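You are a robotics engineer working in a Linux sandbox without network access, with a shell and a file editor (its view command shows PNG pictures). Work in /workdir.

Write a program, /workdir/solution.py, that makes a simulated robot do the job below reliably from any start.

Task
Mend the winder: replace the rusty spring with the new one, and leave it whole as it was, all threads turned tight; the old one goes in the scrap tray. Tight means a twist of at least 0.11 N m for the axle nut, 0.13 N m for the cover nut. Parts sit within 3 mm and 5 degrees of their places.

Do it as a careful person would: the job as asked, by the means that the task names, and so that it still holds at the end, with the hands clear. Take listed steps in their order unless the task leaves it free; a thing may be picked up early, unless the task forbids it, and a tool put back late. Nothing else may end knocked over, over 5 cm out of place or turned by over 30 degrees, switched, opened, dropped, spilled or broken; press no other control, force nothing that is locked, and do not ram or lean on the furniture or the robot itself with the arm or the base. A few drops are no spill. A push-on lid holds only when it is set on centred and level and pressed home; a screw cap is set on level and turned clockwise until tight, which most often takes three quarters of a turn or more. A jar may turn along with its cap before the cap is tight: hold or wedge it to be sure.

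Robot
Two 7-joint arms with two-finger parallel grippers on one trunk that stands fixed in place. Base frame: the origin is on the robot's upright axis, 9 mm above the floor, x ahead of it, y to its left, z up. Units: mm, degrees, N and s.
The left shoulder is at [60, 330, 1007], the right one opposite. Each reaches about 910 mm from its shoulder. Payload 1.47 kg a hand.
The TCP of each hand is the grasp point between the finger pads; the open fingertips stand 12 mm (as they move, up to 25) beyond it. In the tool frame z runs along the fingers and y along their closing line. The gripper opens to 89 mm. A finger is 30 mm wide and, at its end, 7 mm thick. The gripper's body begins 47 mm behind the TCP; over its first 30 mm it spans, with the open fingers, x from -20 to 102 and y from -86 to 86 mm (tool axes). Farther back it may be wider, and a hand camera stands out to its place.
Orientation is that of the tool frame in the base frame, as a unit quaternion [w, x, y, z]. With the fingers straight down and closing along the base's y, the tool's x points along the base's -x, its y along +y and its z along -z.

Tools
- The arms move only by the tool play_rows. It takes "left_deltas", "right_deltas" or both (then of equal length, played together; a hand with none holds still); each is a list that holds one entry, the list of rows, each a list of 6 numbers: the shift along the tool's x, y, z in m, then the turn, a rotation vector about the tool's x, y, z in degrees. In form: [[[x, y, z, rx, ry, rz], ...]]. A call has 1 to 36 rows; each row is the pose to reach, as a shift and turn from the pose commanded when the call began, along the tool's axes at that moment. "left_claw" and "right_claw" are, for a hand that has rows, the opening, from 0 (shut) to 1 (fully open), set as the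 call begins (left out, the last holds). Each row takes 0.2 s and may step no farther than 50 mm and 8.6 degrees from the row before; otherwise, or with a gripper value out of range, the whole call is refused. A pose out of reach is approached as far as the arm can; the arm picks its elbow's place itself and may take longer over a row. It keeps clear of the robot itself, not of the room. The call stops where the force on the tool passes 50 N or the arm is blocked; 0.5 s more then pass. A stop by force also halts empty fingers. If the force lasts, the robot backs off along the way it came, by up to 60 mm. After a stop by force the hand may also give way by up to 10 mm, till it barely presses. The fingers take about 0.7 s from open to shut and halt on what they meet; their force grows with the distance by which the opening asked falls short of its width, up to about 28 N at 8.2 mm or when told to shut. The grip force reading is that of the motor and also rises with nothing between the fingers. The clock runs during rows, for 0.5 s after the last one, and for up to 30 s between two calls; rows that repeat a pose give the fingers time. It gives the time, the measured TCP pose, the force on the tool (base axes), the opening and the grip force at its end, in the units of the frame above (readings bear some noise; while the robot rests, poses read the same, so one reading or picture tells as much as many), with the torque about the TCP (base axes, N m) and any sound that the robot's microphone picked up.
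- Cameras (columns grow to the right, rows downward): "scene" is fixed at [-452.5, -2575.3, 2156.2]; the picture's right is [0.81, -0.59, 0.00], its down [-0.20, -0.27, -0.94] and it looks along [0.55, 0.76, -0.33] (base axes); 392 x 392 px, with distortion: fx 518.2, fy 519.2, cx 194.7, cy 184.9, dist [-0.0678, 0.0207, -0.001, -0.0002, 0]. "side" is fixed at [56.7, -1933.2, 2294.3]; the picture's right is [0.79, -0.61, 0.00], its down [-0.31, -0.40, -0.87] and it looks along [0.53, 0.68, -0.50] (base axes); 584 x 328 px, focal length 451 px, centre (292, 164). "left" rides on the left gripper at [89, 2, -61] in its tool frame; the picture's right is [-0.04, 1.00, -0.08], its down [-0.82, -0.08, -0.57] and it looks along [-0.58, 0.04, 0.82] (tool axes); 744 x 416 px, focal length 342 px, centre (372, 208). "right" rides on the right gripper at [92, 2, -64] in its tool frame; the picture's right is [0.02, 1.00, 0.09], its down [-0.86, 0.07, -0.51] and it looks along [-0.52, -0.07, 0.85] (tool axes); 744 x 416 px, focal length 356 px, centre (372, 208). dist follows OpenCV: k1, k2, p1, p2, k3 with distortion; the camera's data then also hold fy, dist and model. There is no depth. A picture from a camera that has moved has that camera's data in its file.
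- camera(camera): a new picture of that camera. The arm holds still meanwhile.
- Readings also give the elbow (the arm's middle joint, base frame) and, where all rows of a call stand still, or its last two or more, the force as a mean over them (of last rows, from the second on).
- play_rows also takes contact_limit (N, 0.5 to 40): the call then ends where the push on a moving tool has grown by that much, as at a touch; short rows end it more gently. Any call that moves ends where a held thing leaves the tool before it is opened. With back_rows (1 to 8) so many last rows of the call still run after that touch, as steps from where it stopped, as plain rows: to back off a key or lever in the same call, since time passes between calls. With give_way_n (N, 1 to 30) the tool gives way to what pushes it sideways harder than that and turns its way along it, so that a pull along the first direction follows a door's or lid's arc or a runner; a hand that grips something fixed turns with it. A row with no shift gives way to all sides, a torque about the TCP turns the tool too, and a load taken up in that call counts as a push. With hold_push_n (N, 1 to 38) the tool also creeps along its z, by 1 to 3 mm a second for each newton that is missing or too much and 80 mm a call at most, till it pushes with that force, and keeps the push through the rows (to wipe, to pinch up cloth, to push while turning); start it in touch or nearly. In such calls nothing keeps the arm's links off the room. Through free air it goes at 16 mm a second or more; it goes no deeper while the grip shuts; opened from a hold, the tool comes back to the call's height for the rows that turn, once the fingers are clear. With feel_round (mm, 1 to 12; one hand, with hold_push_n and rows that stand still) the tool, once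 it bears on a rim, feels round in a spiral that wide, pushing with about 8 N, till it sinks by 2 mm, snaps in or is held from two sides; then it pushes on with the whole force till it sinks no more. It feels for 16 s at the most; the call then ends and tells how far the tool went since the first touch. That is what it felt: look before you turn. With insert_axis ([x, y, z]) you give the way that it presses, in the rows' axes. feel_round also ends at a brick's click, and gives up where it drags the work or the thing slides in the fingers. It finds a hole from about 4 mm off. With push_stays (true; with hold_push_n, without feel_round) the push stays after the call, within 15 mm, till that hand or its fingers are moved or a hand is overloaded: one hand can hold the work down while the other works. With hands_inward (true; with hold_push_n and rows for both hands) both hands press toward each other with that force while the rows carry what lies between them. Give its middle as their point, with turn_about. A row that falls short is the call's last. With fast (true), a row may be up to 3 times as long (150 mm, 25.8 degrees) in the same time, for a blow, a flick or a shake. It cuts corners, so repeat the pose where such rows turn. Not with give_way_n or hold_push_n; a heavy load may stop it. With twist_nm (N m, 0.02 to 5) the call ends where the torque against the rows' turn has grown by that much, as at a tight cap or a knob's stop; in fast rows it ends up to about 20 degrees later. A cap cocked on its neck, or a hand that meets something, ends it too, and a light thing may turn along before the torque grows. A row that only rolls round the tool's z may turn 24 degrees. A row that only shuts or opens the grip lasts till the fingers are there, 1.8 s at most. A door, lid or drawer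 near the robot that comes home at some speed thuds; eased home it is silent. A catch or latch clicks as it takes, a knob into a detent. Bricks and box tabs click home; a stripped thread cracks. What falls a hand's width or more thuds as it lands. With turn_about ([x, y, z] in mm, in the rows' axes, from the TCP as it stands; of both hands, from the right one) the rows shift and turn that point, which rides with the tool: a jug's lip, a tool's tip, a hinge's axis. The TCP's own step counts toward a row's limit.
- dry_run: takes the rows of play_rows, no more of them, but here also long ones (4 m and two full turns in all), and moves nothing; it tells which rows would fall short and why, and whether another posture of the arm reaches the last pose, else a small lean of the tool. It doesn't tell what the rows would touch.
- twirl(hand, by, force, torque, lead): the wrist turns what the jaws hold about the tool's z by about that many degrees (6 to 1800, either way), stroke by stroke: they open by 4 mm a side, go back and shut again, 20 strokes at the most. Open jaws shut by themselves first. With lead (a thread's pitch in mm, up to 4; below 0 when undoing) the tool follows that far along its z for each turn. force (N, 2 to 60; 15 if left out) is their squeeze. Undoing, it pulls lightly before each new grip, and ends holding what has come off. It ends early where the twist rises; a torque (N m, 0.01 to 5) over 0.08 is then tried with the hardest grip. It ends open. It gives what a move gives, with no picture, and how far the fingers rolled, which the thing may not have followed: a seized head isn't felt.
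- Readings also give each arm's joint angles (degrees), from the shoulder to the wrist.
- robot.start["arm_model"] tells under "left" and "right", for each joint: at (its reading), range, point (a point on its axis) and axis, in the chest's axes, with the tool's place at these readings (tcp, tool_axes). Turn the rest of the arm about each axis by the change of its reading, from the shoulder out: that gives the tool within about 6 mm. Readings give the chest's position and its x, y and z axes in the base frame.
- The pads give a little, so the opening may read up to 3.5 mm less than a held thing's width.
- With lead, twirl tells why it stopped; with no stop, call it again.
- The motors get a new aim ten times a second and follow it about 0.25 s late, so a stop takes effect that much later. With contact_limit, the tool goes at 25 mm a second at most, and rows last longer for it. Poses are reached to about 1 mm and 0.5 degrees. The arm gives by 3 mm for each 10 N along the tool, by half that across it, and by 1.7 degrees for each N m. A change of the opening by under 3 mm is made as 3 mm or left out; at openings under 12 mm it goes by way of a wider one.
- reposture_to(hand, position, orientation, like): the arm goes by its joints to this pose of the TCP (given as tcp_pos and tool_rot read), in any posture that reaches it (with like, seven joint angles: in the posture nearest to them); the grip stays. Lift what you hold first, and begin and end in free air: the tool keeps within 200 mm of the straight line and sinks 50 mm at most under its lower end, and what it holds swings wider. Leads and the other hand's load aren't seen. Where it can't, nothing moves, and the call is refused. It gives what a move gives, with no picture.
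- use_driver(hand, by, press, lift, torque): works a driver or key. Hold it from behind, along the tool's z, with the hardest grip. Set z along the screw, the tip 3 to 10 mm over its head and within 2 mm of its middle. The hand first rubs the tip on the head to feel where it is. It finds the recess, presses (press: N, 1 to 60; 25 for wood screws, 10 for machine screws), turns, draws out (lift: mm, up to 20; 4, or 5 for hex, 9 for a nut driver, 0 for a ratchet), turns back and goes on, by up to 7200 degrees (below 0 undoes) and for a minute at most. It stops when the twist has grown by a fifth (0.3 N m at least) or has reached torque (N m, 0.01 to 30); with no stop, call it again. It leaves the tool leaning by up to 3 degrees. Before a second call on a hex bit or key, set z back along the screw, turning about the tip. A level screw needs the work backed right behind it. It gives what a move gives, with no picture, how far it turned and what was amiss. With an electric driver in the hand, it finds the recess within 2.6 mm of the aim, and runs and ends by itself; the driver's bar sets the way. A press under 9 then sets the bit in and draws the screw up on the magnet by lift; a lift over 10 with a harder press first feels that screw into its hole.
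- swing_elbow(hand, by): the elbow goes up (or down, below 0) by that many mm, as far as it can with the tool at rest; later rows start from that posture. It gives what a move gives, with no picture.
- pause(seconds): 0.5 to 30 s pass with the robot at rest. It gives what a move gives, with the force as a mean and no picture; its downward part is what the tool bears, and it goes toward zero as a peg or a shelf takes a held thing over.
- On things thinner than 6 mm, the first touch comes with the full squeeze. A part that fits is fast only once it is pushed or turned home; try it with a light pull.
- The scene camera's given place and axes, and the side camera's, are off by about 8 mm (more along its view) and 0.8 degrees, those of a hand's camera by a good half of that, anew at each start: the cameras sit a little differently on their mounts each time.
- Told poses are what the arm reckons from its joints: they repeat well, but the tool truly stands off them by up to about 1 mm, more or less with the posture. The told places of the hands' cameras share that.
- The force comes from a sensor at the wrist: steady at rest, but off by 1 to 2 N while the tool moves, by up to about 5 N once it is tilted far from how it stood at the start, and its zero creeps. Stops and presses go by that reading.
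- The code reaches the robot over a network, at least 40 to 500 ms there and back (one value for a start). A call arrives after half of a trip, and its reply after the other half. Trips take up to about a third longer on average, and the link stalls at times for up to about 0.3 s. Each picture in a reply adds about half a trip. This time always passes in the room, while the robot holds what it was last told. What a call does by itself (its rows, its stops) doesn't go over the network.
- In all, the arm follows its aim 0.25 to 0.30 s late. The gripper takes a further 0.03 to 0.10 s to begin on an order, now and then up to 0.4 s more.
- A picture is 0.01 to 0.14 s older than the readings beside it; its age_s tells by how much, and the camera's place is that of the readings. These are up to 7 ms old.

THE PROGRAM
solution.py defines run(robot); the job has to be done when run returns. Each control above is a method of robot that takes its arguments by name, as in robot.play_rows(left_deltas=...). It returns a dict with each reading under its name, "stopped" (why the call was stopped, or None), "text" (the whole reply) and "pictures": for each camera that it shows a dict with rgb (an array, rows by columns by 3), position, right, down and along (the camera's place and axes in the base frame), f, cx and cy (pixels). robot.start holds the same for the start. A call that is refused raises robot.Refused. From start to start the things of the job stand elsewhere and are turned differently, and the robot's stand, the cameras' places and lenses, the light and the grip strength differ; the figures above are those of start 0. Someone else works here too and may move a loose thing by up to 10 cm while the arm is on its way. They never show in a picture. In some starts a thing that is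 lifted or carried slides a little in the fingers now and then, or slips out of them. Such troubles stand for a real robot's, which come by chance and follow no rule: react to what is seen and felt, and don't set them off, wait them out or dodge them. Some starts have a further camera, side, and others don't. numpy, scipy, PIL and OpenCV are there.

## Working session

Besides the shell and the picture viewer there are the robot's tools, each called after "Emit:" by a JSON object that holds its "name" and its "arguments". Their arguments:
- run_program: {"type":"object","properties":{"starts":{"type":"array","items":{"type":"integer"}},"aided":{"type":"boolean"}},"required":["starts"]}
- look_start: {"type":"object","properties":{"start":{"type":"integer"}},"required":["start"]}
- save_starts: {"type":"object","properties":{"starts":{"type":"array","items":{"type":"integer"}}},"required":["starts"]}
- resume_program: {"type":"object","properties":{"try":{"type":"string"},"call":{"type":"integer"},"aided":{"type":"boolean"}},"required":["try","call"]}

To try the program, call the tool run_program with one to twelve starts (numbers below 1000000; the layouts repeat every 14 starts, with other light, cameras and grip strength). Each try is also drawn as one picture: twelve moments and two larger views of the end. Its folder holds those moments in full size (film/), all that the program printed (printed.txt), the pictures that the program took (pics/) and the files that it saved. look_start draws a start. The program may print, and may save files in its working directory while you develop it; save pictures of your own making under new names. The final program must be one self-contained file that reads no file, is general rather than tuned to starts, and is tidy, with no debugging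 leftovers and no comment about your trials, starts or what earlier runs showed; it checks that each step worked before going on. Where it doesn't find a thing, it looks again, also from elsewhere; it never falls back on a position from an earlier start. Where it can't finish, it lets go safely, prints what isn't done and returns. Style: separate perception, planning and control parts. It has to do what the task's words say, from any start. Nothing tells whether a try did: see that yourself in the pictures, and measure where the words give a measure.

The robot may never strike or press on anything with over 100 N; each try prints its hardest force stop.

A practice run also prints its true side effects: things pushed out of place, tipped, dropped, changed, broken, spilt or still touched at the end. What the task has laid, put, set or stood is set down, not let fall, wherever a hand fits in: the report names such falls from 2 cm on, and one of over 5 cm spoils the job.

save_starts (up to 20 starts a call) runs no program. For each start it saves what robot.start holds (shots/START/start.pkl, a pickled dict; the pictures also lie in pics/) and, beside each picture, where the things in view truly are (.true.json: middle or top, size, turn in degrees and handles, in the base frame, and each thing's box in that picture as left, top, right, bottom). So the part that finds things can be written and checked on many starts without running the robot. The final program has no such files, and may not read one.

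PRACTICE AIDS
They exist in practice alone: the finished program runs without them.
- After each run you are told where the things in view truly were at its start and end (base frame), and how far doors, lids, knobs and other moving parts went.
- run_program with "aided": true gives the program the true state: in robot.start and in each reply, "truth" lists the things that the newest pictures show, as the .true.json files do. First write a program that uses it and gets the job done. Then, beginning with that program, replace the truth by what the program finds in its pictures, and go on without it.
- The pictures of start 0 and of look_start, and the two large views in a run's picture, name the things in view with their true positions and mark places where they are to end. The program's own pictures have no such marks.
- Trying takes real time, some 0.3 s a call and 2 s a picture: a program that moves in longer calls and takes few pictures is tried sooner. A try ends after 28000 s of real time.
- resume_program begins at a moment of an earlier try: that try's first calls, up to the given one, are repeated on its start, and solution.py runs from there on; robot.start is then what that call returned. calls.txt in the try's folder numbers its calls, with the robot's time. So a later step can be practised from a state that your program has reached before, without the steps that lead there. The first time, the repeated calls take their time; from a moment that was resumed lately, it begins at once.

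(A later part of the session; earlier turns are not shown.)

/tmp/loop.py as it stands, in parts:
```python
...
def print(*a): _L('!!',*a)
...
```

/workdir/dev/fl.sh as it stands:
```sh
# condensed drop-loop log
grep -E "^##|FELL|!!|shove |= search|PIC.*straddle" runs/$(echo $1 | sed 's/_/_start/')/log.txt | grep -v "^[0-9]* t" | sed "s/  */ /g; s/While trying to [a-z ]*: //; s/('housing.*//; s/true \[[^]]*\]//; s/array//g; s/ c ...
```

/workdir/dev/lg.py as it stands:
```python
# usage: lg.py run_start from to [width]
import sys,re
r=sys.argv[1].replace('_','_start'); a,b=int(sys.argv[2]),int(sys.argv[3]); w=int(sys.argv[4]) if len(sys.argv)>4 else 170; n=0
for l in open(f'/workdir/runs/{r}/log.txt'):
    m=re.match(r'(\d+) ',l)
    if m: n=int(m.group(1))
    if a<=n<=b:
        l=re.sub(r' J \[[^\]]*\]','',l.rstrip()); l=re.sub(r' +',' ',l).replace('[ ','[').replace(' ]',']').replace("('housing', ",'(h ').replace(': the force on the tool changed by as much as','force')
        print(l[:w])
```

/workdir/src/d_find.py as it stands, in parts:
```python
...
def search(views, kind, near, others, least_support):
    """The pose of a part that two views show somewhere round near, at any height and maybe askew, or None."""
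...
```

```bash
cd /workdir && sh dev/fl.sh 023_9 900
```

```text
## 0 survey call 0 ;
## 1 take off cover nut call 17 ;22 PIC v009 str ;
## 2 drop cover nut call 51 ;55 PIC v011 str ;
## 3 drop cover nut call 63 ; FELL cover nut 0 [-92.9 -3.3 -0.4] ; = search cover nut [729.8 236.6 746.2] y0.0 l0.0  y154 tilt 0 ERR [0.8 -0.4 0.2] ;69 PIC v014 str ;
## 4 drop cover nut call 77 ; FELL cover nut 0 [-71.3 -50.1 -0.4] ; = search cover nut [685.8 209.7 746.2] y-0.0 l0.0  y147 tilt 0 ERR [0.8 -0.3 0.2] ;83 PIC v017 str ;!! the cover nut is not to be seen where it was. ; = search cover nut [685.8 209.7 745.3] y-0.0 l0.0  y147 tilt 0 ERR [0.8 -0.3 -0.7] ;91 PIC v020 str ;
## 5 drop cover nut call 101 ; FELL cover nut 0 [-62.9 -56.2 -0.4] ; = search cover nut [681.1 200.6 746. ] y-0.0 l0.0  y130 tilt 0 ERR [1.1 -0.4 0. ] ; shove plan_freeing (([681.1, 200.6, 783.6]), 'y-135 l0', ([7.8, 29. , 0. ])) ;!! the fingers had no room round the cover nut. ; = search cover nut [681.1 200.7 746. ] y-0.0 l0.0  y130 tilt 0 ERR [1.1 -0.3 -0. ] ; shove plan_freeing (([681.1, 200.7, 783.6]), 'y-135 l0', ([7.8, 29. , 0. ])) ;!! the fingers had no room round the cover nut. ; = search cover nut [681.3 200.5 745.6] y-0.0 l0.0  y130 tilt 0 ERR [1.3 -0.5 -0.4] ; shove plan_freeing (([681.3, 200.5, 783.6]), 'y-135 l0', ([7.8, 29. , 0. ])) ;!! the fingers had no room round the cover nut. ; = search cover nut [681.2 200.6 746.4] y-0.0 l0.0  y130 tilt 0 ERR [1.2 -0.4 0.4] ; shove plan_freeing (([681.2, 200.6, 783.6]), 'y-135 l0', ([7.8, 29. , 0. ])) ;!! the fingers had no room roun
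## 6 take off cover nut call 197 ;201 PIC v046 str ;
## 7 take off cover call 293 ; = search cover [744.2 145.2 766. ] y-83.2 l3.1  y-83 tilt 3 ERR [0.8 -1.7 -0.5] ;299 PIC v049 str ;
## 8 take off axle nut call 310 ;314 PIC v051 str ;!! the axle nut is not to be seen where it was. ; = search axle nut [743.7 146.6 792.9] y0.0 l0.0  y-142 tilt 3 ERR [0.7 0.6 -0.6] ;320 PIC v054 str ;!! a finger met something beside the axle nut. ; = search axle nut [743.8 146.5 793.3] y-84.2 l0.0  y-143 tilt 3 ERR [0.8 0.5 -0.2] ;330 PIC v057 str ;!! a finger met something beside the axle nut. ; = search axle nut [743.8 146.3 792.9] y-84.2 l0.0  y-143 tilt 3 ERR [0.8 0.3 -0.6] ;340 PIC v060 str ;!! a finger met something beside the axle nut. ; = search axle nut [743.9 146.4 793.4] y-84.2 l0.0  y-144 tilt 3 ERR [0.9 0.4 -0.1] ;350 PIC v063 str ;!! a finger met something beside the axle nut. ; = search axle nut [743.8 146.5 792.9] y-84.2 l0.0  y-145 tilt 3 ERR [0.8 0.5 -0.6] ;360 PIC v066 str ;!! the axle nut is caught. ; = search axle nut [744.6 144.5 795.4] y-0.2 l0.0  y-147 tilt 5 ERR
```

```bash
cd /workdir && python dev/lg.py 023_9 101 135 200; echo ....; python dev/lg.py 023_9 190 312 160 | head -150
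```

```text
101 t186 L _drop<<lambda><_mend [670.2 166.4 837.1] y-63.2 l0.1 g33.1 F [0.7 -0.1 0.2] Tz-0.01
 DROP cover nut at [-30.1 -69.7 63.1]
## 5 drop cover nut call 101 t 186.4 cpu 4
102 t189 L move<go<view_of [633.6 166.9 910.3] y-15.3 l20.0 g88.8 F [0.5 -0.6 0.3] Tz-0.01
103 PIC v021 view_of<find<_drop (h [745.0, 123.0, 771.0], -83.0, 0)
 FELL cover nut 0 [-62.9 -56.2 -0.4]
104 t191 L move<go<view_of [633.6 238.4 909.5] y-8.2 l20.0 g88.8 F [0.6 -0.7 -0.4] Tz0.01
105 PIC v022 view_of<find<_drop (h [745.0, 123.0, 771.0], -83.0, 0)
 = search cover nut [681.1 200.6 746.] y-0.0 l0.0 true [680. 201. 746.] y130 tilt 0 ERR [1.1 -0.4 0.]
 grip L 48 y-63 t0 room-0.4
 grip R 123 y17 t30 room-3.6
 shove plan_freeing (array([681.1, 200.6, 783.6]), 'y-135 l0', array([7.8, 29. , 0.]))
106 t195 L move<go<shove [681.1 200.4 839.7] y-135.1 l0.2 g0.0 F [0.2 -0.1 0.3] Tz0.01
107 t198 L slide<shove<pick_loose [681.3 200.4 802.6] y-135.0 l0.2 g0.0 F [0.1 0. 0.7] Tz0.00 STOP 9 force was asked; the comman
108 t202 L drag<shove<pick_loose [689.7 229.9 786.5] y-135.0 l0.3 g0.0 F [0.2 -0.2 0.2] Tz0.00
109 t204 L slide<shove<pick_loose [689. 229.8 840.2] y-135.0 l0.2 g0.0 F [0.3 -0.4 -0.1] Tz0.01
!! While trying to drop cover nut: the fingers had no room round the cover nut.
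110 t208 L move<go<view_of [643.1 199.2 883.9] y-11.6 l20.3 g88.8 F [0.3 -0.6 0.] Tz0.00
111 PIC v023 view_of<find<_drop (h [745.0, 123.0, 771.0], -84.0, 0)
112 t210 L move<go<view_of [644. 270.5 885.] y-5.2 l20.3 g88.8 F [0.5 -0.7 0.] Tz0.00
113 PIC v024 view_of<find<_drop (h [745.0, 123.0, 771.0], -84.0, 0)
 = search cover nut [681.1 200.7 746.] y-0.0 l0.0 true [680. 201. 746.] y130 tilt 0 ERR [1.1 -0.3 -0.]
 grip L 47 y-63 t0 room-0.3
 grip R 122 y17 t30 room-3.5
 shove plan_freeing (array([681.1, 200.7, 783.6]), 'y-135 l0', array([7.8, 29. , 0.]))
114 t215 L move<go<shove [681.1 201.2 839.3] y-135.0 l0.4 g0.0 F [0.2 -0.3 0.1] Tz0.00
115 t217 L slide<shove<pick_loose [681.4 200.6 802.5] y-135.0 l0.4 g0.0 F [0.1 0. 0.6] Tz0.00 STOP 9 force was asked; the comman
116 t221 L drag<shove<pick_loose [688.9 230.5 786.6] y-135.0 l0.4 g0.0 F [0.5 -0.6 -0.2] Tz0.00
117 t224 L slide<shove<pick_loose [688.7 230.3 840.5] y-135.0 l0.4 g0.0 F [0.2 -0.5 -0.3] Tz0.00
!! While trying to drop cover nut: the fingers had no room round the cover nut.
118 t228 L move<go<view_of [643.8 199.8 884.6] y-11.6 l20.3 g88.8 F [0.6 -0.8 0.3] Tz-0.01
119 PIC v025 view_of<find<_drop (h [745.0, 123.0, 771.0], -84.0, 0)
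120 t230 L move<go<view_of [644.3 270.5 884.8] y-5.0 l20.0 g88.8 F [0.4 -0.9 -0.1] Tz0.01
121 PIC v026 view_of<find<_drop (h [745.0, 123.0, 771.0], -84.0, 0)
 = search cover nut [681.3 200.5 745.6] y-0.0 l0.0 true [680. 201. 746.] y130 tilt 0 ERR [1.3 -0.5 -0.4]
 grip L 49 y-53 t0 room-0.6
 grip R 124 y27 t30 room-3.6
 shove plan_freeing (array([681.3, 200.5, 783.6]), 'y-135 l0', array([7.8, 29. , 0.]))
122 t235 L move<go<shove [680.8 200.9 840.4] y-134.9 l0.2 g0.0 F [0.2 -0.4 0.3] Tz-0.01
123 t238 L slide<shove<pick_loose [681.9 200.7 802.6] y-134.9 l0.2 g0.0 F [0. -0.3 0.7] Tz0.01 STOP 10 force was asked; the comma
124 t242 L drag<shove<pick_loose [689. 229.8 785.8] y-134.9 l0.2 g0.0 F [0.3 -0.6 0.4] Tz0.00
125 t245 L slide<shove<pick_loose [689.3 229.6 840.4] y-134.9 l0.2 g0.0 F [-0.1 -0.1 -0.2] Tz0.00
!! While trying to drop cover nut: the fingers had no room round the cover nut.
126 t248 L move<go<view_of [644.3 199.6 884.9] y-11.9 l19.9 g88.8 F [0.4 -0.7 -0.2] Tz-0.01
127 PIC v027 view_of<find<_drop (h [745.0, 123.0, 771.0], -84.0, 0)
128 t250 L move<go<view_of [644.5 270.1 884.9] y-5.3 l19.8 g88.8 F [0.2 -0.7 0.] Tz0.01
129 PIC v028 view_of<find<_drop (h [745.0, 123.0, 771.0], -84.0, 0)
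 = search cover nut [681.2 200.6 746.4] y-0.0 l0.0 true [680. 201. 746.] y130 tilt 0 ERR [1.2 -0.4 0.4]
 grip L 48 y-63 t0 room-0.4
 grip R 124 y17 t30 room-3.6
 shove plan_freeing (array([681.2, 200.6, 783.6]), 'y-135 l0', array([7.8, 29. , 0.]))
130 t255 L move<go<shove [681.4 201.3 840.5] y-134.9 l0.1 g0.0 F [0.3 -0.1 0.] Tz0.01
131 t257 L slide<shove<pick_loose [682. 200.3 802.6] y-134.8 l0.0 g0.0 F [0.5 -0.6 0.8] Tz0.00 STOP 10 force was asked; the comma
132 t261 L drag<shove<pick_loose [689.7 229.3 786.3] y-134.8 l0.1 g0.0 F [0.2 -0.6 0.2] Tz0.00
133 t264 L slide<shove<pick_loose [689.5 229.4 840.5] y-134.8 l0.0 g0.0 F [0.2 -0.4 -0.6] Tz0.01
!! While trying to drop cover nut: the fingers had no room round the cover nut.
134 t268 L move<go<view_of [644.1 200.4 884.8] y-12.1 l20.1 g88.8 F [0.5 -0.8 -0.1] Tz0.00
135 PIC v029 view_of<find<_drop (h [745.0, 123.0, 771.0], -84.0, 0)
....
190 t404 L move<go<view_of [644.9 200.2 885.2] y-12.0 l20.4 g88.8 F [0.6 -0.3 0.1] Tz-0.01
191 PIC v043 view_of<find<_drop (h [745.0, 123.0, 771.0], -84.0, 0)
192 t407 L move<go<view_of [644.7 270.6 884.8] y-4.9 l20.3 g88.8 F [-0.1 -0.8 0.2] Tz0.02
193 PIC v044 view_of<find<_drop (h [745.0, 123.0, 771.0], -84.0, 0)
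 = search cover nut [681.4 200.8 746.5] y-0.0 l0.0 true [680. 201. 746.] y130 tilt 0 ERR [1.4 -0.2 0.5]
 grip L 46 y-53 t0 room-0.3
 grip R 122 y17 t30 room-3.6
 shove plan_freeing (array([681.4, 200.8, 783.6]), 'y-135 l0', array([7.8, 29. , 0.]))
194 t412 L move<go<shove [681.6 199.9 839.9] y-135.0 l0.4 g0.0 F [0. -0.4 0.1] Tz0.00
195 t415 L slide<shove<pick_loose [681.5 199.7 802.7] y-134.9 l0.3 g0.0 F [-0.3 -0.4 0.8] Tz0.00 STOP 10 force was asked; the comma
196 t418 L drag<shove<pick_loose [689.1 229.2 786.9] y-135.0 l0.3 g0.0 F [0.2 -0.3 0.3] Tz0.01
197 t422 L slide<shove<pick_loose [689.6 229.7 840.1] y-135.0 l0.2 g0.0 F [0. -0.6 0.1] Tz0.00
!! While trying to drop cover nut: the fingers had no room round the cover nut.
!! FAILURE could not drop cover nut
## 6 take off cover nut call 197 t 421.5 cpu 14
198 t425 L move<go<view_of [757. 71.1 910.8] y-19.7 l20.1 g88.8 F [-0.2 -0.6 0.4] Tz0.00
199 PIC v045 view_of<find<remove (h [745.0, 123.0, 771.0], -84.0, 0)
 = spot8 z785 cover nut [794.1 65.9 785.4] y0.0 l0.0 true [793. 66. 785.] y51 tilt 0 ERR [1.1 -0.1 0.4]
200 t427 L move<go<straddle [787.6 68.4 846.5] y-19.7 l34.9 g28.8 F [0.6 -1.2 0.3] Tz0.03
201 PIC v046 straddle<unscrew<remove (h [745.0, 123.0, 771.0], -84.0, 0)
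 = winder winder housing [744.6 143.4 746.9] y-83.7 l0.0 true [742.7 144.9 746.] y-84 tilt 0 ERR [1.9 -1.5 0.9]
202 t428 L move<straddle<unscrew [789. 66.8 839.5] y-19.7 l34.9 g28.8 F [0.1 -0.8 0.3] Tz0.01
203 t430 L slide<straddle<unscrew [788.1 67. 816.6] y-19.7 l34.8 g28.8 F [0.5 -0.4 0.2] Tz-0.03
204 t432 L swing<unscrew<remove [793.1 71.6 817.8] y-75.0 l35.2 g28.8 F [0.4 -0.5 0.] Tz-0.05
205 t435 L swing<unscrew<remove [789.7 63.1 818.] y35.5 l35.0 g19.6 F [-0.2 1.5 0.9] Tz0.01
206 t438 L swing<unscrew<remove [792.9 70.4 816.1] y-75.0 l35.0 g26.4 F [0.4 -0.6 -0.4] Tz-0.04
207 t440 L swing<unscrew<remove [790. 63. 817.] y35.3 l35.0 g19.9 F [1.9 1.4 0.3] Tz0.02
208 t442 L swing<unscrew<remove [792.2 70.7 815.8] y-74.8 l34.8 g26.8 F [0.4 -0.1 -0.3] Tz-0.06
209 t445 L swing<unscrew<remove [790.1 63.2 816.9] y35.6 l35.2 g19.9 F [1.9 1.7 0.2] Tz0.07
210 t447 L swing<unscrew<remove [792.2 69.8 816.7] y-74.9 l35.2 g26.8 F [0.3 -1. -0.2] Tz-0.04
211 t449 L swing<unscrew<remove [789.7 62.6 816.3] y35.1 l34.8 g19.9 F [-0.9 2.5 1.5] Tz0.07
212 t451 L swing<unscrew<remove [792.7 70.5 817.4] y-74.9 l35.1 g26.8 F [0.1 -0.6 -0.1] Tz-0.03
213 t454 L swing<unscrew<remove [789.8 62.7 816.7] y35.6 l35.1 g19.9 F [2.8 0.9 0.2] Tz0.02
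214 t456 L swing<unscrew<remove [791.7 69.3 815.9] y-74.9 l34.9 g26.8 F [0.6 -1.4 -0.1] Tz-0.06
215 t458 L swing<unscrew<remove [789.7 63. 816.8] y35.8 l35.2 g19.9 F [1.2 1.1 0.4] Tz0.01
216 t461 L swing<unscrew<remove [792.9 70.8 816.2] y-74.6 l35.0 g26.8 F [0.6 -0.5 -0.2] Tz-0.04
217 t463 L swing<unscrew<remove [790. 62.7 816.9] y35.8 l35.3 g19.9 F [0.2 1.6 1.] Tz0.09
218 t465 L swing<unscrew<remove [791.9 70. 815.5] y-75.1 l34.8 g26.8 F [0.3 -0.8 -0.6] Tz-0.02
219 t468 L swing<unscrew<remove [790.1 63. 816.4] y35.4 l35.3 g19.9 F [1.2 1.1 0.3] Tz0.03
220 t470 L swing<unscrew<remove [792.9 69.9 816.5] y-75.0 l35.1 g26.8 F [0.3 -0.9 0.] Tz-0.01
221 t472 L swing<unscrew<remove [789.6 62.6 816.7] y35.5 l35.3 g19.9 F [1.4 1.2 1.2] Tz0.03
222 t475 L swing<unscrew<remove [792.4 70.8 815.8] y-75.1 l35.1 g26.8 F [0.4 -0.6 -0.4] Tz-0.04
223 t477 L swing<unscrew<remove [789.8 62.6 816.5] y35.6 l35.2 g19.9 F [2.7 2.5 0.1] Tz0.05
224 t480 L swing<unscrew<remove [793. 70.5 816.1] y-75.1 l35.0 g26.8 F [0.7 -0.5 -0.3] Tz-0.07
225 t482 L swing<unscrew<remove [790. 62.7 816.4] y35.5 l35.0 g19.9 F [2.2 1.3 0.1] Tz0.05
226 t485 L swing<unscrew<remove [793. 70.3 816.3] y-74.8 l35.1 g26.8 F [0.9 -0.7 -0.4] Tz-0.06
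227 t487 L swing<unscrew<remove [790.1 62.9 816.4] y35.9 l35.1 g19.9 F [2.7 1.1 0.5] Tz0.03
228 t490 L swing<unscrew<remove [792.8 71.5 816.9] y-74.7 l35.1 g26.8 F [0.4 -0.5 -0.7] Tz-0.05
229 t493 L swing<unscrew<remove [789.5 62.3 817.3] y35.3 l34.9 g19.9 F [0. 1.3 1.8] Tz0.01
230 t495 L swing<unscrew<remove [792.6 70.4 816.4] y-74.7 l35.0 g26.8 F [1. -0.8 -0.2] Tz-0.08
231 t498 L swing<unscrew<remove [790.1 62.7 817.3] y35.3 l35.1 g19.9 F [0.5 1.5 1.1] Tz0.03
232 t500 L swing<unscrew<remove [792.9 71. 815.8] y-74.4 l35.2 g26.8 F [0.2 -1. -0.1] Tz-0.02
233 t502 L swing<unscrew<remove [789.9 62.6 816.6] y35.3 l35.2 g19.9 F [2.2 1. 0.2] Tz0.08
234 t505 L swing<unscrew<remove [791.8 70.5 815.7] y-74.6 l35.0 g26.8 F [0.2 -0.7 -1.] Tz-0.05
235 t507 L swing<unscrew<remove [789.9 62.6 817.] y35.6 l35.2 g19.9 F [1.9 0.9 0.4] Tz0.02
236 t510 L swing<unscrew<remove [792.8 71.4 816.1] y-74.8 l35.0 g26.8 F [0.4 -0.6 -0.2] Tz-0.06
237 t512 L swing<unscrew<remove [789.4 62.3 817.] y35.3 l35.2 g19.2 F [2.4 1.1 -0.2] Tz0.06
238 t514 L swing<unscrew<remove [792.6 71.2 816.4] y-75.1 l35.1 g27.1 F [0.1 -0.8 0.1] Tz-0.02
239 t516 L swing<unscrew<remove [789.6 62.3 817.1] y35.6 l34.7 g18.4 F [-0.4 1.6 1.6] Tz0.06
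240 t519 L swing<unscrew<remove [792.7 70.6 816.1] y-74.6 l35.0 g26.8 F [0.6 -0.9 -0.7] Tz-0.06
241 t521 L swing<unscrew<remove [789.9 62.9 816.5] y35.4 l35.0 g18.8 F [2.5 0.4 0.4] Tz0.04
242 t523 L swing<unscrew<remove [792.5 70.3 816.7] y-74.9 l34.9 g26.8 F [0.5 -1.6 0.1] Tz-0.06
243 t524 L move<draw_off<unscrew [792.5 71.1 820.4] y-74.7 l35.0 g26.8 F [0.5 -0.5 -0.4] Tz-0.05
244 t526 L grip<close_on<draw_off [792.5 71.1 820.1] y-74.7 l35.0 g26.8 F [0.5 -0.4 -0.3] Tz-0.05
245 t527 L grip<close_on<draw_off [792.5 71.1 820.1] y-74.7 l35.0 g19.6 F [0.5 -0.5 -0.3] Tz-0.02
246 t529 L swing<draw_off<unscrew [790.9 70.3 820.3] y-54.9 l35.2 g19.6 F [1.1 -0.3 -0.2] Tz-0.03
247 t531 L swing<draw_off<unscrew [790. 69.4 822.2] y-44.7 l35.2 g19.2 F [0.2 1. -2.8] Tz-0.02
248 t532 L move<draw_off<unscrew [789.9 69.1 821.3] y-44.8 l35.0 g19.2 F [0.2 1.5 -1.9] Tz0.00
249 t534 L swing<draw_off<unscrew [792.2 69.8 816.] y-74.7 l35.0 g27.1 F [0.6 -0.4 -0.3] Tz-0.05
250 t536 L swing<unscrew<remove [790.1 62.4 816.8] y35.5 l35.2 g18.8 F [2.4 1.7 1.3] Tz0.03
251 t538 L swing<unscrew<remove [792.2 70.2 816.8] y-74.9 l35.1 g26.8 F [0.7 -1.1 -0.2] Tz-0.06
252 t540 L move<draw_off<unscrew [792.7 70. 820.2] y-74.9 l35.0 g26.8 F [0.4 -0.4 -0.4] Tz-0.05
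253 t541 L grip<close_on<draw_off [792.7 70.1 819.9] y-74.9 l35.0 g26.8 F [0.4 -0.5 -0.4] Tz-0.04
254 t543 L grip<close_on<draw_off [792.8 70.2 820.] y-74.9 l35.0 g19.6 F [0.8 -0.4 -0.4] Tz-0.07
255 t544 L swing<draw_off<unscrew [791.1 69.8 820.3] y-54.6 l35.2 g19.6 F [3.6 -0.7 -0.6] Tz-0.03
256 t545 L swing<draw_off<unscrew [790.5 69.3 820.8] y-44.6 l35.1 g19.6 F [2.8 0.3 -2.2] Tz-0.02
257 t546 L move<draw_off<unscrew [790.4 69.3 820.9] y-44.7 l35.1 g19.6 F [3.7 -0.1 0.1] Tz-0.05
258 t548 L swing<draw_off<unscrew [792.2 70.2 816.4] y-74.7 l35.1 g26.8 F [0.4 -1.1 -0.4] Tz-0.03
259 t550 L swing<unscrew<remove [789.8 62.4 816.8] y35.7 l35.1 g19.6 F [1.9 1.4 0.5] Tz0.07
260 t552 L swing<unscrew<remove [792.6 70.7 816.8] y-74.7 l35.2 g26.4 F [0.8 -0.3 -0.7] Tz-0.08
261 t554 L move<draw_off<unscrew [792. 70.1 820.3] y-74.6 l35.2 g26.4 F [0.7 -0.3 -0.4] Tz-0.07
262 t555 L grip<close_on<draw_off [792.1 70.1 820.4] y-74.7 l35.2 g26.4 F [0.6 -0.5 -0.3] Tz-0.07
263 t556 L grip<close_on<draw_off [792.3 70.2 820.4] y-74.7 l35.2 g19.6 F [1.2 -0.5 -0.2] Tz-0.04
264 t558 L swing<draw_off<unscrew [791.1 69.6 820.4] y-54.9 l35.2 g19.6 F [1.8 0.8 -0.3] Tz-0.07
265 t559 L swing<draw_off<unscrew [790.3 68.9 820.8] y-44.7 l35.1 g19.6 F [2. 1.4 -1.9] Tz-0.03
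266 t560 L move<draw_off<unscrew [790.4 68.9 820.6] y-44.6 l35.1 g19.6 F [1.6 2. -0.1] Tz-0.06
267 t562 L swing<draw_off<unscrew [792.8 70.2 816.5] y-74.7 l35.1 g26.8 F [0.9 -1.1 0.5] Tz-0.07
268 t564 L swing<unscrew<remove [790.2 62. 817.2] y35.2 l35.3 g18.4 F [1.5 2. 0.] Tz0.01
269 t566 L swing<unscrew<remove [792.7 70. 816.6] y-75.0 l34.9 g26.8 F [1.2 -1.1 0.1] Tz-0.11
270 t567 L move<draw_off<unscrew [792.7 70.1 820.3] y-74.7 l34.9 g26.8 F [0.6 -0.7 -0.2] Tz-0.06
271 t569 L grip<close_on<draw_off [792.7 70.1 820.1] y-74.7 l34.9 g26.8 F [0.5 -0.5 -0.3] Tz-0.07
272 t570 L grip<close_on<draw_off [792.8 70.1 820.1] y-74.7 l34.9 g19.2 F [0.6 -0.5 -0.3] Tz-0.04
273 t572 L swing<draw_off<unscrew [792. 68.2 821.6] y-55.5 l35.5 g19.6 F [5.1 -2.1 -0.4] Tz-0.36
274 t573 L swing<draw_off<unscrew [791.6 67.3 823.9] y-45.4 l35.7 g19.9 F [5.9 -2.5 -1.6] Tz-0.29
275 t574 L swing<draw_off<unscrew [792. 66.3 825.3] y-35.4 l35.8 g19.6 F [8.5 -3.6 -1.8] Tz-0.23
276 t575 L swing<draw_off<unscrew [790.4 67. 827.5] y-24.7 l35.7 g18.8 F [6. -2.2 -2.] Tz0.00
277 t576 L move<draw_off<unscrew [791.7 66.7 824.4] y-24.5 l35.8 g18.8 F [6.6 -1.9 1.3] Tz0.02
278 t577 L slide<move<draw_off [792. 66.8 823.5] y-24.2 l35.9 g18.8 F [3.2 -1.6 -1.4] Tz-0.02 STOP 1 force was asked; the comman
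279 t579 L swing<draw_off<unscrew [793.9 67.1 819.5] y-74.9 l35.2 g26.8 F [0.7 -0.6 0.] Tz-0.07
280 t582 L swing<unscrew<remove [791.9 64.2 819.9] y33.8 l35.8 g19.6 F [-0.1 1.4 0.4] Tz-0.24
281 t584 L swing<unscrew<remove [794.3 67. 820.8] y-75.1 l35.1 g27.1 F [0.5 -0.8 0.2] Tz-0.07
282 t585 L move<draw_off<unscrew [794.4 67.6 823.7] y-74.7 l35.1 g27.1 F [0.6 -0.5 -0.2] Tz-0.07
283 t587 L grip<close_on<draw_off [794.5 67.6 823.8] y-74.7 l35.1 g27.1 F [0.6 -0.4 -0.2] Tz-0.07
284 t588 L grip<close_on<draw_off [794.5 67.6 823.8] y-74.7 l35.1 g18.4 F [0.6 -0.4 -0.2] Tz-0.08
285 t590 L swing<draw_off<unscrew [793.9 66.7 824.6] y-55.4 l35.6 g19.2 F [4.8 -2. -0.5] Tz-0.40
286 t591 L swing<draw_off<unscrew [793.1 66.8 826.1] y-45.5 l35.5 g19.9 F [4.7 -2.5 -1.5] Tz-0.29
287 t592 L swing<draw_off<unscrew [793.1 66.5 827.3] y-35.2 l35.6 g19.6 F [5.5 -2.3 -1.8] Tz-0.14
288 t593 L swing<draw_off<unscrew [792.7 65.8 831.6] y-25.4 l35.4 g18.8 F [5.6 -2.6 -1.] Tz-0.18
289 t594 L swing<unscrew<remove [792.8 65.6 831.1] y-20.3 l35.6 g18.4 F [5.7 -1.9 -1.1] Tz-0.17
 spot cover nut [629.3 -77.2 746.9]
290 t597 L move<go<lay_down [626.1 -74.8 844.5] y-36.0 l34.5 g18.4 F [0.8 -0.9 -0.4] Tz-0.02
291 t601 L slide<lay_down<park [626.1 -74.9 782.] y-35.9 l34.5 g18.4 F [0.5 -0.9 0.] Tz-0.02 STOP 17 force was asked; the comma
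292 t603 L grip<release<lay_down [626.1 -74.9 782.] y-35.9 l34.5 g28.8 F [0.5 -0.6 -0.2] Tz-0.04
293 t604 L move<release<lay_down [625.4 -74.1 839.9] y-35.9 l34.5 g28.8 F [0.6 -0.7 -0.2] Tz-0.04
## 7 take off cover call 293 t 604.3 cpu 15
294 t607 L move<go<view_of [707.5 145.8 900.9] y-15.4 l19.9 g88.8 F [0.6 -0.6 0.1] Tz-0.01
295 PIC v047 view_of<find<remove (h [745.0, 123.0, 776.0], -83.0, 3)
 = spot8 z763 cover None true [743.3 146.8 766.5] y-83 tilt 3
296 t610 L move<go<view_of [707.8 215.5 901.5] y-9.4 l20.0 g88.8 F [0.4 -0.4 0.1] Tz-0.02
297 PIC v048 view_of<find<remove (h [745.0, 123.0, 776.0], -83.0, 3)
 = search cover [744.2 145.2 766.] y-83.2 l3.1 true [743.3 146.8 766.5] y-83 tilt 3 ERR [0.8 -1.7 -0.5]
 grip L 2 y7 t0 room7.3
 grip R 36 y17 t35 room7.3
298 t616 L move<go<straddle [744.5 148.2 854.1] y7.0 l3.1 g50.9 F [0.5 -0.9 -0.1] Tz0.01
299 PIC v049 straddle<pick<pick_loose (h [745.0, 123.0, 776.0], -83.0, 3)
 = measure cover [744.1 144.9 765.6] y-83.2 l3.2 true [743.3 146.8 766.5] y-83 tilt 3 ERR [0.8 -2. -0.9]
300 t617 L move<straddle<pick [744. 149.8 846.] y7.0 l3.3 g50.9 F [0.2 -0.1 -0.4] Tz0.01
301 t620 L slide<straddle<pick [744. 147.4 815.7] y7.0 l3.2 g50.9 F [0.4 -0.2 -0.3] Tz-0.01
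302 t621 L grip<close_on<pick [744. 147.4 816.] y7.0 l3.3 g50.9 F [0.3 -0.3 -0.1] Tz0.00
303 t622 L grip<close_on<pick [744. 147.4 816.] y7.0 l3.2 g42.0 F [0.4 -0.4 -0.1] Tz0.00
304 t624 L slide<draw_up<pick [744.2 147.4 827.5] y7.0 l3.2 g42.0 F [0. -0.4 -1.2] Tz-0.01
305 t625 L move<pick<pick_loose [743.7 148.3 857.2] y7.0 l3.2 g42.0 F [0.4 -0.4 -1.1] Tz-0.01
306 t626 L move<pick<pick_loose [743.6 145.2 857.] y7.0 l0.4 g42.0 F [0.2 -0.1 -1.5] Tz-0.01
 spot cover [743.3 324.8 746.9]
307 t628 L move<go<lay_down [744.5 325.6 853.5] y7.1 l0.3 g42.0 F [0.4 -0.8 -0.8] Tz0.01
308 t633 L slide<lay_down<park [743.6 324.4 796.2] y7.0 l0.4 g42.0 F [0. -0.4 0.] Tz0.00 STOP 19 force was asked; the comma
309 t634 L grip<release<lay_down [743.7 324.4 796.2] y7.1 l0.4 g51.1 F [0.3 -0.4 0.1] Tz0.00
310 t636 L move<release<lay_down [743.8 324.4 833.8] y7.1 l0.4 g51.1 F [0.6 -0.5 0.] Tz0.00
## 8 take off axle nut call 310 t 636.2 cpu 19
311 t639 L move<go<view_of [707.1 145. 910.5] y-15.4 l20.0 g88.8 F [0.2 -1. 0.2] Tz0.02
312 PIC v050 view_of<find<remove (h [746.0, 123.0, 776.0], -83.0, 3)
 = spot8 z789 axle nut [743.1 147. 788.9] y0.0 l0.0 true [743. 146. 793.5] y-142 tilt 3 ERR [0.1 1. -4.6]
 grip L 27 y-34 t15 room3.2
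 grip R 58 y16 t35 room1.3
```

```bash
cd /workdir && cat dev/harness.py | head -90; cat src/b_shapes.py | sed -n 1,156p | grep -n -E "Thread|THREAD|NUT|STUDS|CHOCK" ; ls runs | sed 's/_.*//' | uniq -c | tr '\n' ' '
```

```text
# ---------------- dev harness (not part of the final program) ----------------
import pickle as _pk, sys as _sys, traceback as _tb, time as _time
_log=open('log.txt','w'); _S=dict(n=0,pic=0,t=0,truth=None,job=None)
np.set_printoptions(precision=1,suppress=True,linewidth=220)
_print=print
def _L(*a): _print(*a,file=_log,flush=True)
def print(*a):
    _L('!!',*a)
    if not a[0].startswith('While'): _print('[t%.0f c%d]'%(_S['t'],_S['n']),a[0][:70])
def _who():
    f=_sys._getframe(2); names=[]
    while f:
        if f.f_code.co_name not in ('run','mend','attempt','play','<genexpr>','<listcomp>','_run','w','travel','_look','call','_play','_att'): names.append(f.f_code.co_name)
        if f.f_code.co_name=='run': break
        f=f.f_back
    return '<'.join(names[:3])
class _Robot:
    def __init__(s,r): s.r=r; s.start=r.start; s.Refused=r.Refused
    def __getattr__(s,name):
        def call(**k):
            _S['n']+=1
            if _S['t']>_S.get('tmax',1800) or _S['pic']>_S.get('pmax',170): raise SystemError('too long')
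            try: r=getattr(s.r,name)(**k)
            except Exception as e: _L(_S['n'],name,'EXC',e); raise
            if name=='camera': _S['truth']=r.get('truth'); _S['picture']=r['pictures'][k['camera']]; return r
            h=k.get('hand') or ('left' if 'left_deltas' in k else 'right'); _S['t']=r['t']
            w,x,y,z=r[h+'_tool_rot']; P=Pose(r[h+'_tcp_pos'],Rotation.from_quat([x,y,z,w]).as_matrix())
            ex=' | '.join(l for l in r['text'].split('\n') if l and not l.startswith(('right_','chest','left_','t:','stopped in','left joints','right joints','head pan','stops so far')))
            _L(_S['n'],'t%.0f'%r['t'],h[0].upper(),_who(),P.p,'y%.1f l%.1f'%(P.yaw,P.lean),'g%.1f'%r[h+'_finger_gap'],'F',np.array(r.get(h+'_mean force',r[h+'_wrist_force'])),'Tz%.2f'%r[h+'_torque'][2],
               'J',[round(v) for v in r[h+'_joint angles']],('STOP '+r['stopped'].replace('stopped in row','').replace('(left hand)','').replace('(right hand)','')[:70]) if r['stopped'] else '',ex[:230])
            return r
        return call
_NAMES={'reel':'strap reel','cover':'winder cover'}
def _true(name,near):
    best=None
    for t in _S['truth'] or []:
        if t['name']==_NAMES.get(name,name):
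            T=Pose.level([*t['centre'][:2],t['centre'][2]-t['size'][2]/2 ],t['yaw'])
            if name in('cover','winder housing'): T=T@Pose((-22,0,0))
            if best is None or apart(T.p,near)<apart(best[0].p,near): best=(T,t['tilt'])
    return best
def _err(tag,name,pose,near=None):
    t=_true(name,pose.p if pose is not None else near if near is not None else (0,0))
    _L('   =',tag,name,None if pose is None else '%s y%.1f l%.1f'%(pose.p,pose.yaw,pose.lean),'' if t is None else ('true %s y%.0f tilt %s'%(t[0].p,t[0].yaw,t[1])+('' if pose is None else ' ERR %s'%(pose.p-t[0].p))))
_look0=Arm.look
def _look(s):
    v=_look0(s); _S['pic']+=1; p=dict(_S['picture']); p['jpg']=cv2.imencode('.jpg',p.pop('rgb'),[cv2.IMWRITE_JPEG_QUALITY,97,cv2.IMWRITE_JPEG_SAMPLING_FACTOR,cv2.IMWRITE_JPEG_SAMPLING_FACTOR_444])[1]
    j=_S['job']; who=_who()
    _pk.dump(dict(pic=p,tool=(v.tool.p,v.tool.R),gap=v.gap,mount=s.mount,truth=_S['truth'],who=who,step=_S.get('step'),hand=s.hand,call=_S['n'],part=s.part and s.part.kind.name,hold=s.hold and (s.hold.p,s.hold.R),winder=j.winder and (j.winder.p,j.winder.R)),open('v%03d.pkl'%_S['pic'],'wb'))
    hs=[t for t in _S['truth'] or [] if t['name']=='winder housing']
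    _L(_S['n'],'PIC v%03d'%_S['pic'],who,*[('housing',t['centre'],t['yaw'],t['tilt']) for t in hs]); return v
Arm.look=_look
def _wrap(name,rep):
    f=globals()[name]
    def w(*a,**k):
        r=f(*a,**k); rep(r,*a); return r
    globals()[name]=w
_wrap('spot',lambda r,v,k,near,span,*a:_err('spot%d z%.0f'%(span,near[2]),k.name,r,near))
_wrap('search',lambda r,v,k,near,*a:_err('search'+'^'*k.on_head,k.name,r,near.p))
_wrap('plan_grip',lambda r,reach,*a:_L('   grip',reach.shoulder[1]>0 and 'L' or 'R',r and '%.0f y%.0f t%.0f room%.1f'%(r.cost,r.yaw,r.tilt,r.room)) if a[1] else 0)
for _n in ('plan_righting','plan_freeing'): _wrap(_n,lambda r,*a,_n=_n:_L('   shove',_n,r and (r.start.p,'y%.0f l%.0f'%(r.start.yaw,r.start.lean),r.way)))
_wrap('measure',lambda r,v,k,g,*a:_err('measure',k.name,r,g.p))
_wrap('measure_held',lambda r,v,k,e:(_err('held',k.name,r,e.p),_err('  expected',k.name,e)))
_wrap('measure_winder',lambda r,*a:_err('winder','winder housing',r))
_wrap('spot_tray',lambda r,*a:_err('tray','scrap tray',r))
_wrap('mount_from_fingers',lambda r,*a:_L('   mount',None if r is None else r.round(2).tolist()))
_wrap('mount_from_cover',lambda r,*a:(_L('   mount',r[0].round(2).tolist(),'support %.2f'%r[1].support),_err('calib','cover',r[1].pose)))
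_wrap('measure_rise',lambda r,v,k,seat:_err('rise %s'%(r and round(r,1)),k.name,seat.raised(r or 0)))
_wrap('plan_spot',lambda r,*a:_L('   spot',a[3].name,r))
_RESUME=None
_d=lambda P:None if P is None else (P.p.tolist(),P.R.tolist())
_u=lambda d:None if d is None else Pose(d[0],np.array(d[1]))
def _state(j):
    if j.winder is None: return None
    return dict(k=_S['k'],n=_S['n'],main=j.main.hand,winder=_d(j.winder),level=j.level,tray=_d(j.tray),parts=[_d(p.pose) for p in j.stack+[j.old,j.new]],
        centre=j.board.centre.tolist(),bare=np.packbits(j.board.bare).tobytes(),arms=[dict(shoulder=a.reach.shoulder.tolist(),aim=_d(a.aim),lens=_d(a.lens),mount=a.mount.tolist(),gap=a.gap) for a in j.arms])
def _restore(j,d):
    _S['n']=d['n']; j.main=[a for a in j.arms if a.hand==d['main']][0]; j.winder=_u(d['winder']); j.level=d['level']; j.tray=_u(d['tray'])
    for p,q in zip(j.stack+[j.old,j.new],d['parts']): p.pose=_u(q)
    b=j.board=BoardMap.__new__(BoardMap); b.centre=np.array(d['centre']); st=np.arange(-round(b.SPAN/b.CELL),round(b.SPAN/b.CELL)+1)*b.CELL; x,y=np.meshgrid(st,st); b.points=np.stack([x,y,0*x],-1)+b.centre
    b.bare=np.unpackbits(np.frombuffer(d['bare'],np.uint8))[:x.size].reshape(x.shape)>0; b.wood=b.bare.copy()
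_init0=Arm.__init__
def _init(a,robot,hand):
    if not _RESUME: return _init0(a,robot,hand)
    d=_RESUME['arms'][hand=='right']; a.robot,a.hand=robot,hand; a.reach=Reach(np.array(d['shoulder'])); a.aim=a.pose=_u(d['aim']); a.lens=_u(d['lens']); a.mount=np.array(d['mount']); a.gap=d['gap']; a.part=a.hold=None; a.twisted=False; a.force=a.torque=np.zeros(3)
Arm.__init__=_init
_att0=Job.attempt
def _att(s,name,*a):
75:class Thread:
96:    thread: Thread = None
117:STUDS = ((-40.0, -41.0), (84.0, 41.0))
121:POSTS = [((0, 0), 4, 50), *[(stud, 5, 47) for stud in STUDS], *[(roller, 7, 29) for roller in ROLLERS]]
122:CHOCKS = [*[((x, y), (10, 5.5)) for x in (-28, 72) for y in (-60.5, 60.5)],
126:    + [rectangle(*size, 10, corner=0)[:, :3] + (*centre, 0) for centre, size in CHOCKS]
130:COVER = Kind("cover", np.vstack([COVER_TOP] + [ring(3.15, 23, -1, centre=stud) for stud in STUDS]),
132:COVER_NUT = Kind("cover nut", drum(9.65, 3.5, 12, 2.65), height=12, width=19.5, tips=2, entry=8,
133:                 face=(2.65, 9.65, 12), tint=((-0.6, 0.0, -3.0), (0.1, 0.9, -0.6)), thread=Thread(0.8, 5.4, 0.13),
135:AXLE_NUT = Kind("axle nut", drum(11.5, 3, 11, 3.05), height=11, width=23, tips=2, entry=8,
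136:                face=(3.05, 11.5, 11), tint=((-0.4, 0.15, -1.2), (-0.04, 0.9, 1.0)), thread=Thread(1.0, 6.0, 0.11),
146:OVERTURNED = {nut: nut.stood_on_head() for nut in (COVER_NUT, AXLE_NUT)}
      1 002       1 003       1 004       1 005       1 006       3 007       4 008       1 010       4 011       4 012       4 013      12 014       1 015       1 016       1 017      12 018      12 019       3 021       6 022       6 023 
```

```bash
cd /workdir && cat > dev/draw.py <<'E'
import glob,re,sys,numpy as np
for f in sorted(glob.glob('runs/%s*/log.txt'%(sys.argv[1] if len(sys.argv)>1 else ''))):
    out=[];cur=None
    for l in open(f):
        if l.startswith('##'):
            cur=None
        if 'move<draw_off' in l and (cur is None): cur={'tilt':float(re.search(r' l([\d.]+)',l).group(1)),'att':[], 'g':float(re.search(r' g([\d.]+)',l).group(1))}; out.append(cur)
        if 'close_on<draw_off' in l and 'grip<' in l:
            if not cur['att'] or cur['att'][-1]: cur['att'].append([])
        if 'swing<draw_off' in l:
            F=np.array(re.search(r'F \[([^]]*)\]',l).group(1).split(),float); T=float(re.search(r'Tz ?(-?[\d.]+)',l).group(1))
            cur['att'][-1].append((np.hypot(*F[:2]),F[2],T))
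    if out: print(f[5:-8].replace('_start','_'),' | '.join('t%d n%d F%.0f T%.2f'%(round(c['tilt']),len(c['att']),max(x[0] for a in c['att'] for x in a),min(x[2] for a in c['att'] for x in a)) for c in out if any(c['att'])))
E
python dev/draw.py | tail -75
```

```text
Traceback (most recent call last):
  File "/workdir/dev/draw.py", line 9, in <module>
    if not cur['att'] or cur['att'][-1]: cur['att'].append([])
           ~~~^^^^^^^
TypeError: 'NoneType' object is not subscriptable
```

```bash
cd /workdir && sed -i "s/if 'move<draw_off' in l and (cur is None)/if '<draw_off' in l and (cur is None)/; s/if 'swing<draw_off' in l:/if 'swing<draw_off' in l and cur['att']:/" dev/draw.py && python dev/draw.py | tail -75; sed -n 70,156p src/b_shapes.py
```

```text
011_0 t0 n2 F5 T-0.01
011_13 t0 n1 F1 T0.00
011_3 t0 n1 F0 T-0.01
011_8 t0 n1 F1 T0.00
012_0 t0 n2 F2 T-0.01 | t25 n1 F1 T0.00 | t0 n1 F1 T0.00
012_13 t0 n1 F0 T0.00 | t25 n1 F1 T-0.04 | t0 n1 F1 T0.00
012_3 t0 n1 F0 T-0.01 | t20 n1 F1 T-0.06 | t0 n1 F1 T0.00
012_8 t0 n1 F1 T0.00 | t20 n1 F1 T0.01 | t0 n1 F1 T0.00
013_0 t0 n2 F1 T0.01 | t25 n2 F2 T-0.34 | t0 n1 F1 T0.00
013_13 t0 n1 F1 T0.00 | t25 n1 F1 T-0.03 | t1 n1 F0 T0.00
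013_3 t0 n1 F0 T-0.01 | t20 n1 F1 T-0.05 | t0 n1 F1 T0.00
013_8 t0 n1 F1 T-0.01 | t20 n1 F1 T0.01 | t0 n1 F1 T0.00
014_1 t0 n2 F2 T-0.01 | t30 n2 F2 T0.00 | t0 n1 F0 T-0.01
014_10 t0 n1 F1 T-0.03 | t20 n1 F4 T-0.03 | t0 n1 F1 T-0.02
014_11 t0 n2 F3 T-0.03 | t20 n1 F2 T-0.02 | t0 n1 F0 T0.00
014_12 t0 n1 F0 T-0.01 | t25 n1 F0 T-0.02 | t0 n1 F0 T-0.01
014_14 t0 n2 F1 T-0.02 | t25 n1 F1 T-0.05 | t0 n1 F0 T-0.01
014_17 t0 n1 F1 T-0.01 | t20 n1 F1 T0.00 | t0 n1 F1 T0.00
014_2 t0 n2 F1 T-0.03 | t20 n1 F0 T-0.01 | t0 n1 F1 T-0.02
014_4 t0 n2 F1 T-0.02 | t25 n1 F1 T-0.02 | t0 n1 F1 T-0.01
014_5 t0 n2 F2 T0.00 | t25 n1 F1 T0.02 | t0 n1 F1 T0.01
014_6 t0 n2 F2 T-0.03 | t30 n1 F2 T-0.04 | t0 n1 F1 T-0.03
014_7 t0 n1 F1 T-0.01 | t25 n2 F3 T-0.03 | t0 n1 F0 T-0.02
014_9 t0 n1 F1 T0.00 | t35 n3 F8 T-0.47 | t0 n1 F1 T0.00
018_0 
018_1 
018_11 
018_17 
018_18 
018_21 
018_24 
018_3 
018_4 
018_5 
018_6 
018_9 
021_21 t0 n1 F0 T-0.01 | t25 n2 F3 T0.00 | t0 n1 F1 T-0.01
021_3 t0 n1 F0 T-0.01 | t20 n1 F2 T-0.07 | t0 n1 F1 T0.00
021_6 t0 n2 F0 T-0.03 | t0 n1 F2 T-0.28 | t25 n1 F1 T-0.03 | t0 n1 F0 T-0.02
022_0 t0 n2 F2 T-0.02 | t25 n1 F1 T0.01 | t0 n1 F0 T0.00
022_1 t0 n2 F1 T-0.01
022_11 t0 n2 F0 T-0.03
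022_21 t0 n1 F0 T-0.01 | t25 n2 F1 T0.00 | t0 n1 F1 T0.00
022_4 t0 n2 F1 T-0.02
022_9 t0 n1 F1 T0.00 | t35 n4 F5 T-0.36 | t0 n1 F1 T-0.01
023_0 t0 n2 F1 T0.00 | t25 n1 F0 T0.01 | t0 n1 F1 T0.02
023_1 t0 n2 F1 T-0.01 | t30 n2 F1 T0.03 | t0 n1 F1 T0.01
023_11 t0 n2 F1 T-0.04 | t25 n1 F2 T0.01 | t0 n1 F1 T-0.01
023_4 t0 n2 F1 T-0.02 | t25 n1 F1 T-0.01 | t0 n1 F0 T0.00
023_7 t0 n1 F1 T-0.01 | t25 n2 F1 T-0.04 | t0 n1 F0 T-0.02 | t0 n1 F1 T-0.02
023_9 t0 n1 F0 T-0.01 | t35 n5 F9 T-0.40
            line((16.2, back, tip - 16), (16.2, back, tip - 4.5), (0, s, 0), -1, 1.5)]
    return np.vstack(edges)


@dataclass(frozen=True)
class Thread:
    pitch: float
    turns: float
    tight: float  # the least twist that counts as tight

    @property
    def length(self):
        return self.pitch * self.turns


@dataclass(frozen=True, eq=False)
class Kind:
    """A kind of part. Its frame lies in its foot, on the axis by which it is gripped."""
    name: str
    outline: np.ndarray
    height: float
    width: float  # where the fingers take it
    tips: float  # the height of the fingertips in that grip
    entry: float  # the height over its seat at which its pin goes in
    face: tuple  # inner radius, outer radius and height of the face that marks it
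    tint: tuple  # the least and the most tint of that face
    thread: Thread = None
    drums: tuple = ()  # the collar and the knob of a nut, which may come to lie on its side
    on_head: bool = False

    @property
    def radius(self):
        return apart(self.outline, (0, 0)).max()

    def solid(self, pose, margin=1.5):
        """Points that span the part, with a margin."""
        rim = self.outline[:, :3] + margin * self.outline[:, 6:9]
        return pose @ np.vstack([rim + UP * margin, rim * [1, 1, 0] - UP * margin])

    def stood_on_head(self):
        (collar, _, neck), (knob, _, top), bore = *self.drums, self.face[0]
        outline = np.vstack([ring(bore, top, -1), ring(collar, top), ring(knob, top - neck), ring(knob, 0, foot=1)])
        return replace(self, outline=outline, face=(bore, knob, top - neck), drums=(), on_head=True)


# The winder's frame lies on the board under the axle, with x along the housing.
MIDDLE = 22.0
STUDS = ((-40.0, -41.0), (84.0, 41.0))
ROLLERS = ((72.0, -31.0), (72.0, 1.0))
WINDER_HEIGHT = 59.0
HOUSING_RIM = np.vstack([rectangle(74.8, 53.8, 15.7, 1, MIDDLE, 5), rectangle(72.1, 51.1, 15.7, -1, MIDDLE, 5)])
POSTS = [((0, 0), 4, 50), *[(stud, 5, 47) for stud in STUDS], *[(roller, 7, 29) for roller in ROLLERS]]
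CHOCKS = [*[((x, y), (10, 5.5)) for x in (-28, 72) for y in (-60.5, 60.5)],
          *[((x, 0), (5.5, 12)) for x in (-59.5, 103.5)]]
HOUSING_BULK = np.vstack(
    [HOUSING_RIM[:, :3] - UP * depth for depth in (0, 7)]
    + [rectangle(*size, 10, corner=0)[:, :3] + (*centre, 0) for centre, size in CHOCKS]
    + [ring(radius, z, centre=centre)[:, :3] for centre, radius, top in POSTS for z in np.linspace(10, top, 4)])
COVER_TOP = np.vstack([rectangle(75, 54, 23, 1, MIDDLE), ring(21, 41.5), ring(21, 23, foot=1)])

COVER = Kind("cover", np.vstack([COVER_TOP] + [ring(3.15, 23, -1, centre=stud) for stud in STUDS]),
             height=43, width=42, tips=26, entry=11, face=(21, 21, 41.5), tint=((-0.32, 0.11, -0.1), (0.0, 0.6, 1.0)))
COVER_NUT = Kind("cover nut", drum(9.65, 3.5, 12, 2.65), height=12, width=19.5, tips=2, entry=8,
                 face=(2.65, 9.65, 12), tint=((-0.6, 0.0, -3.0), (0.1, 0.9, -0.6)), thread=Thread(0.8, 5.4, 0.13),
                 drums=((6.9, 0, 3.5), (9.65, 3.5, 12)))
AXLE_NUT = Kind("axle nut", drum(11.5, 3, 11, 3.05), height=11, width=23, tips=2, entry=8,
                face=(3.05, 11.5, 11), tint=((-0.4, 0.15, -1.2), (-0.04, 0.9, 1.0)), thread=Thread(1.0, 6.0, 0.11),
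                drums=((8.2, 0, 3), (11.5, 3, 11)))
REEL = Kind("reel", np.vstack([drum(15.2, 15, 26, 4.3), ring(44, 15), ring(46, 0, foot=1)]),
            height=26, width=30, tips=17, entry=34,
            face=(15.2, 44, 15), tint=((-0.3, 0.08, -1.3), (0.0, 0.5, 0.1)))
NEW_SPRING = Kind("new spring", drum(25.6, 0, 11.8, 4.25), height=12, width=51, tips=2, entry=46,
                  face=(4.25, 25.6, 11.8), tint=((-0.4, 0.2, -0.9), (-0.1, 0.9, 0.5)))
RUSTY_SPRING = Kind("rusty spring", NEW_SPRING.outline, height=12, width=51, tips=2, entry=46,
                    face=NEW_SPRING.face, tint=((-0.06, -0.5, -1.8), (0.55, 0.35, -0.3)))

OVERTURNED = {nut: nut.stood_on_head() for nut in (COVER_NUT, AXLE_NUT)}
OVERTURNED.update({overturned: nut for nut, overturned in OVERTURNED.items()})
TOPPLED = 42.0  # the lean beyond which a nut lies on its side

TRAY = np.vstack([ring(9, z, centre=(x, y))[:, :3] for x in (-38.5, 38.5) for y in (-38.5, 38.5) for z in (0, 23)])
TRAY_RIM = np.vstack([rectangle(46, 46, z) for z in (8, 16, 24)])[:, :3]
TRAY_REDNESS = 0.4
TRAY_FLOOR = 4.0
BOARD_THICKNESS = 15.0
```

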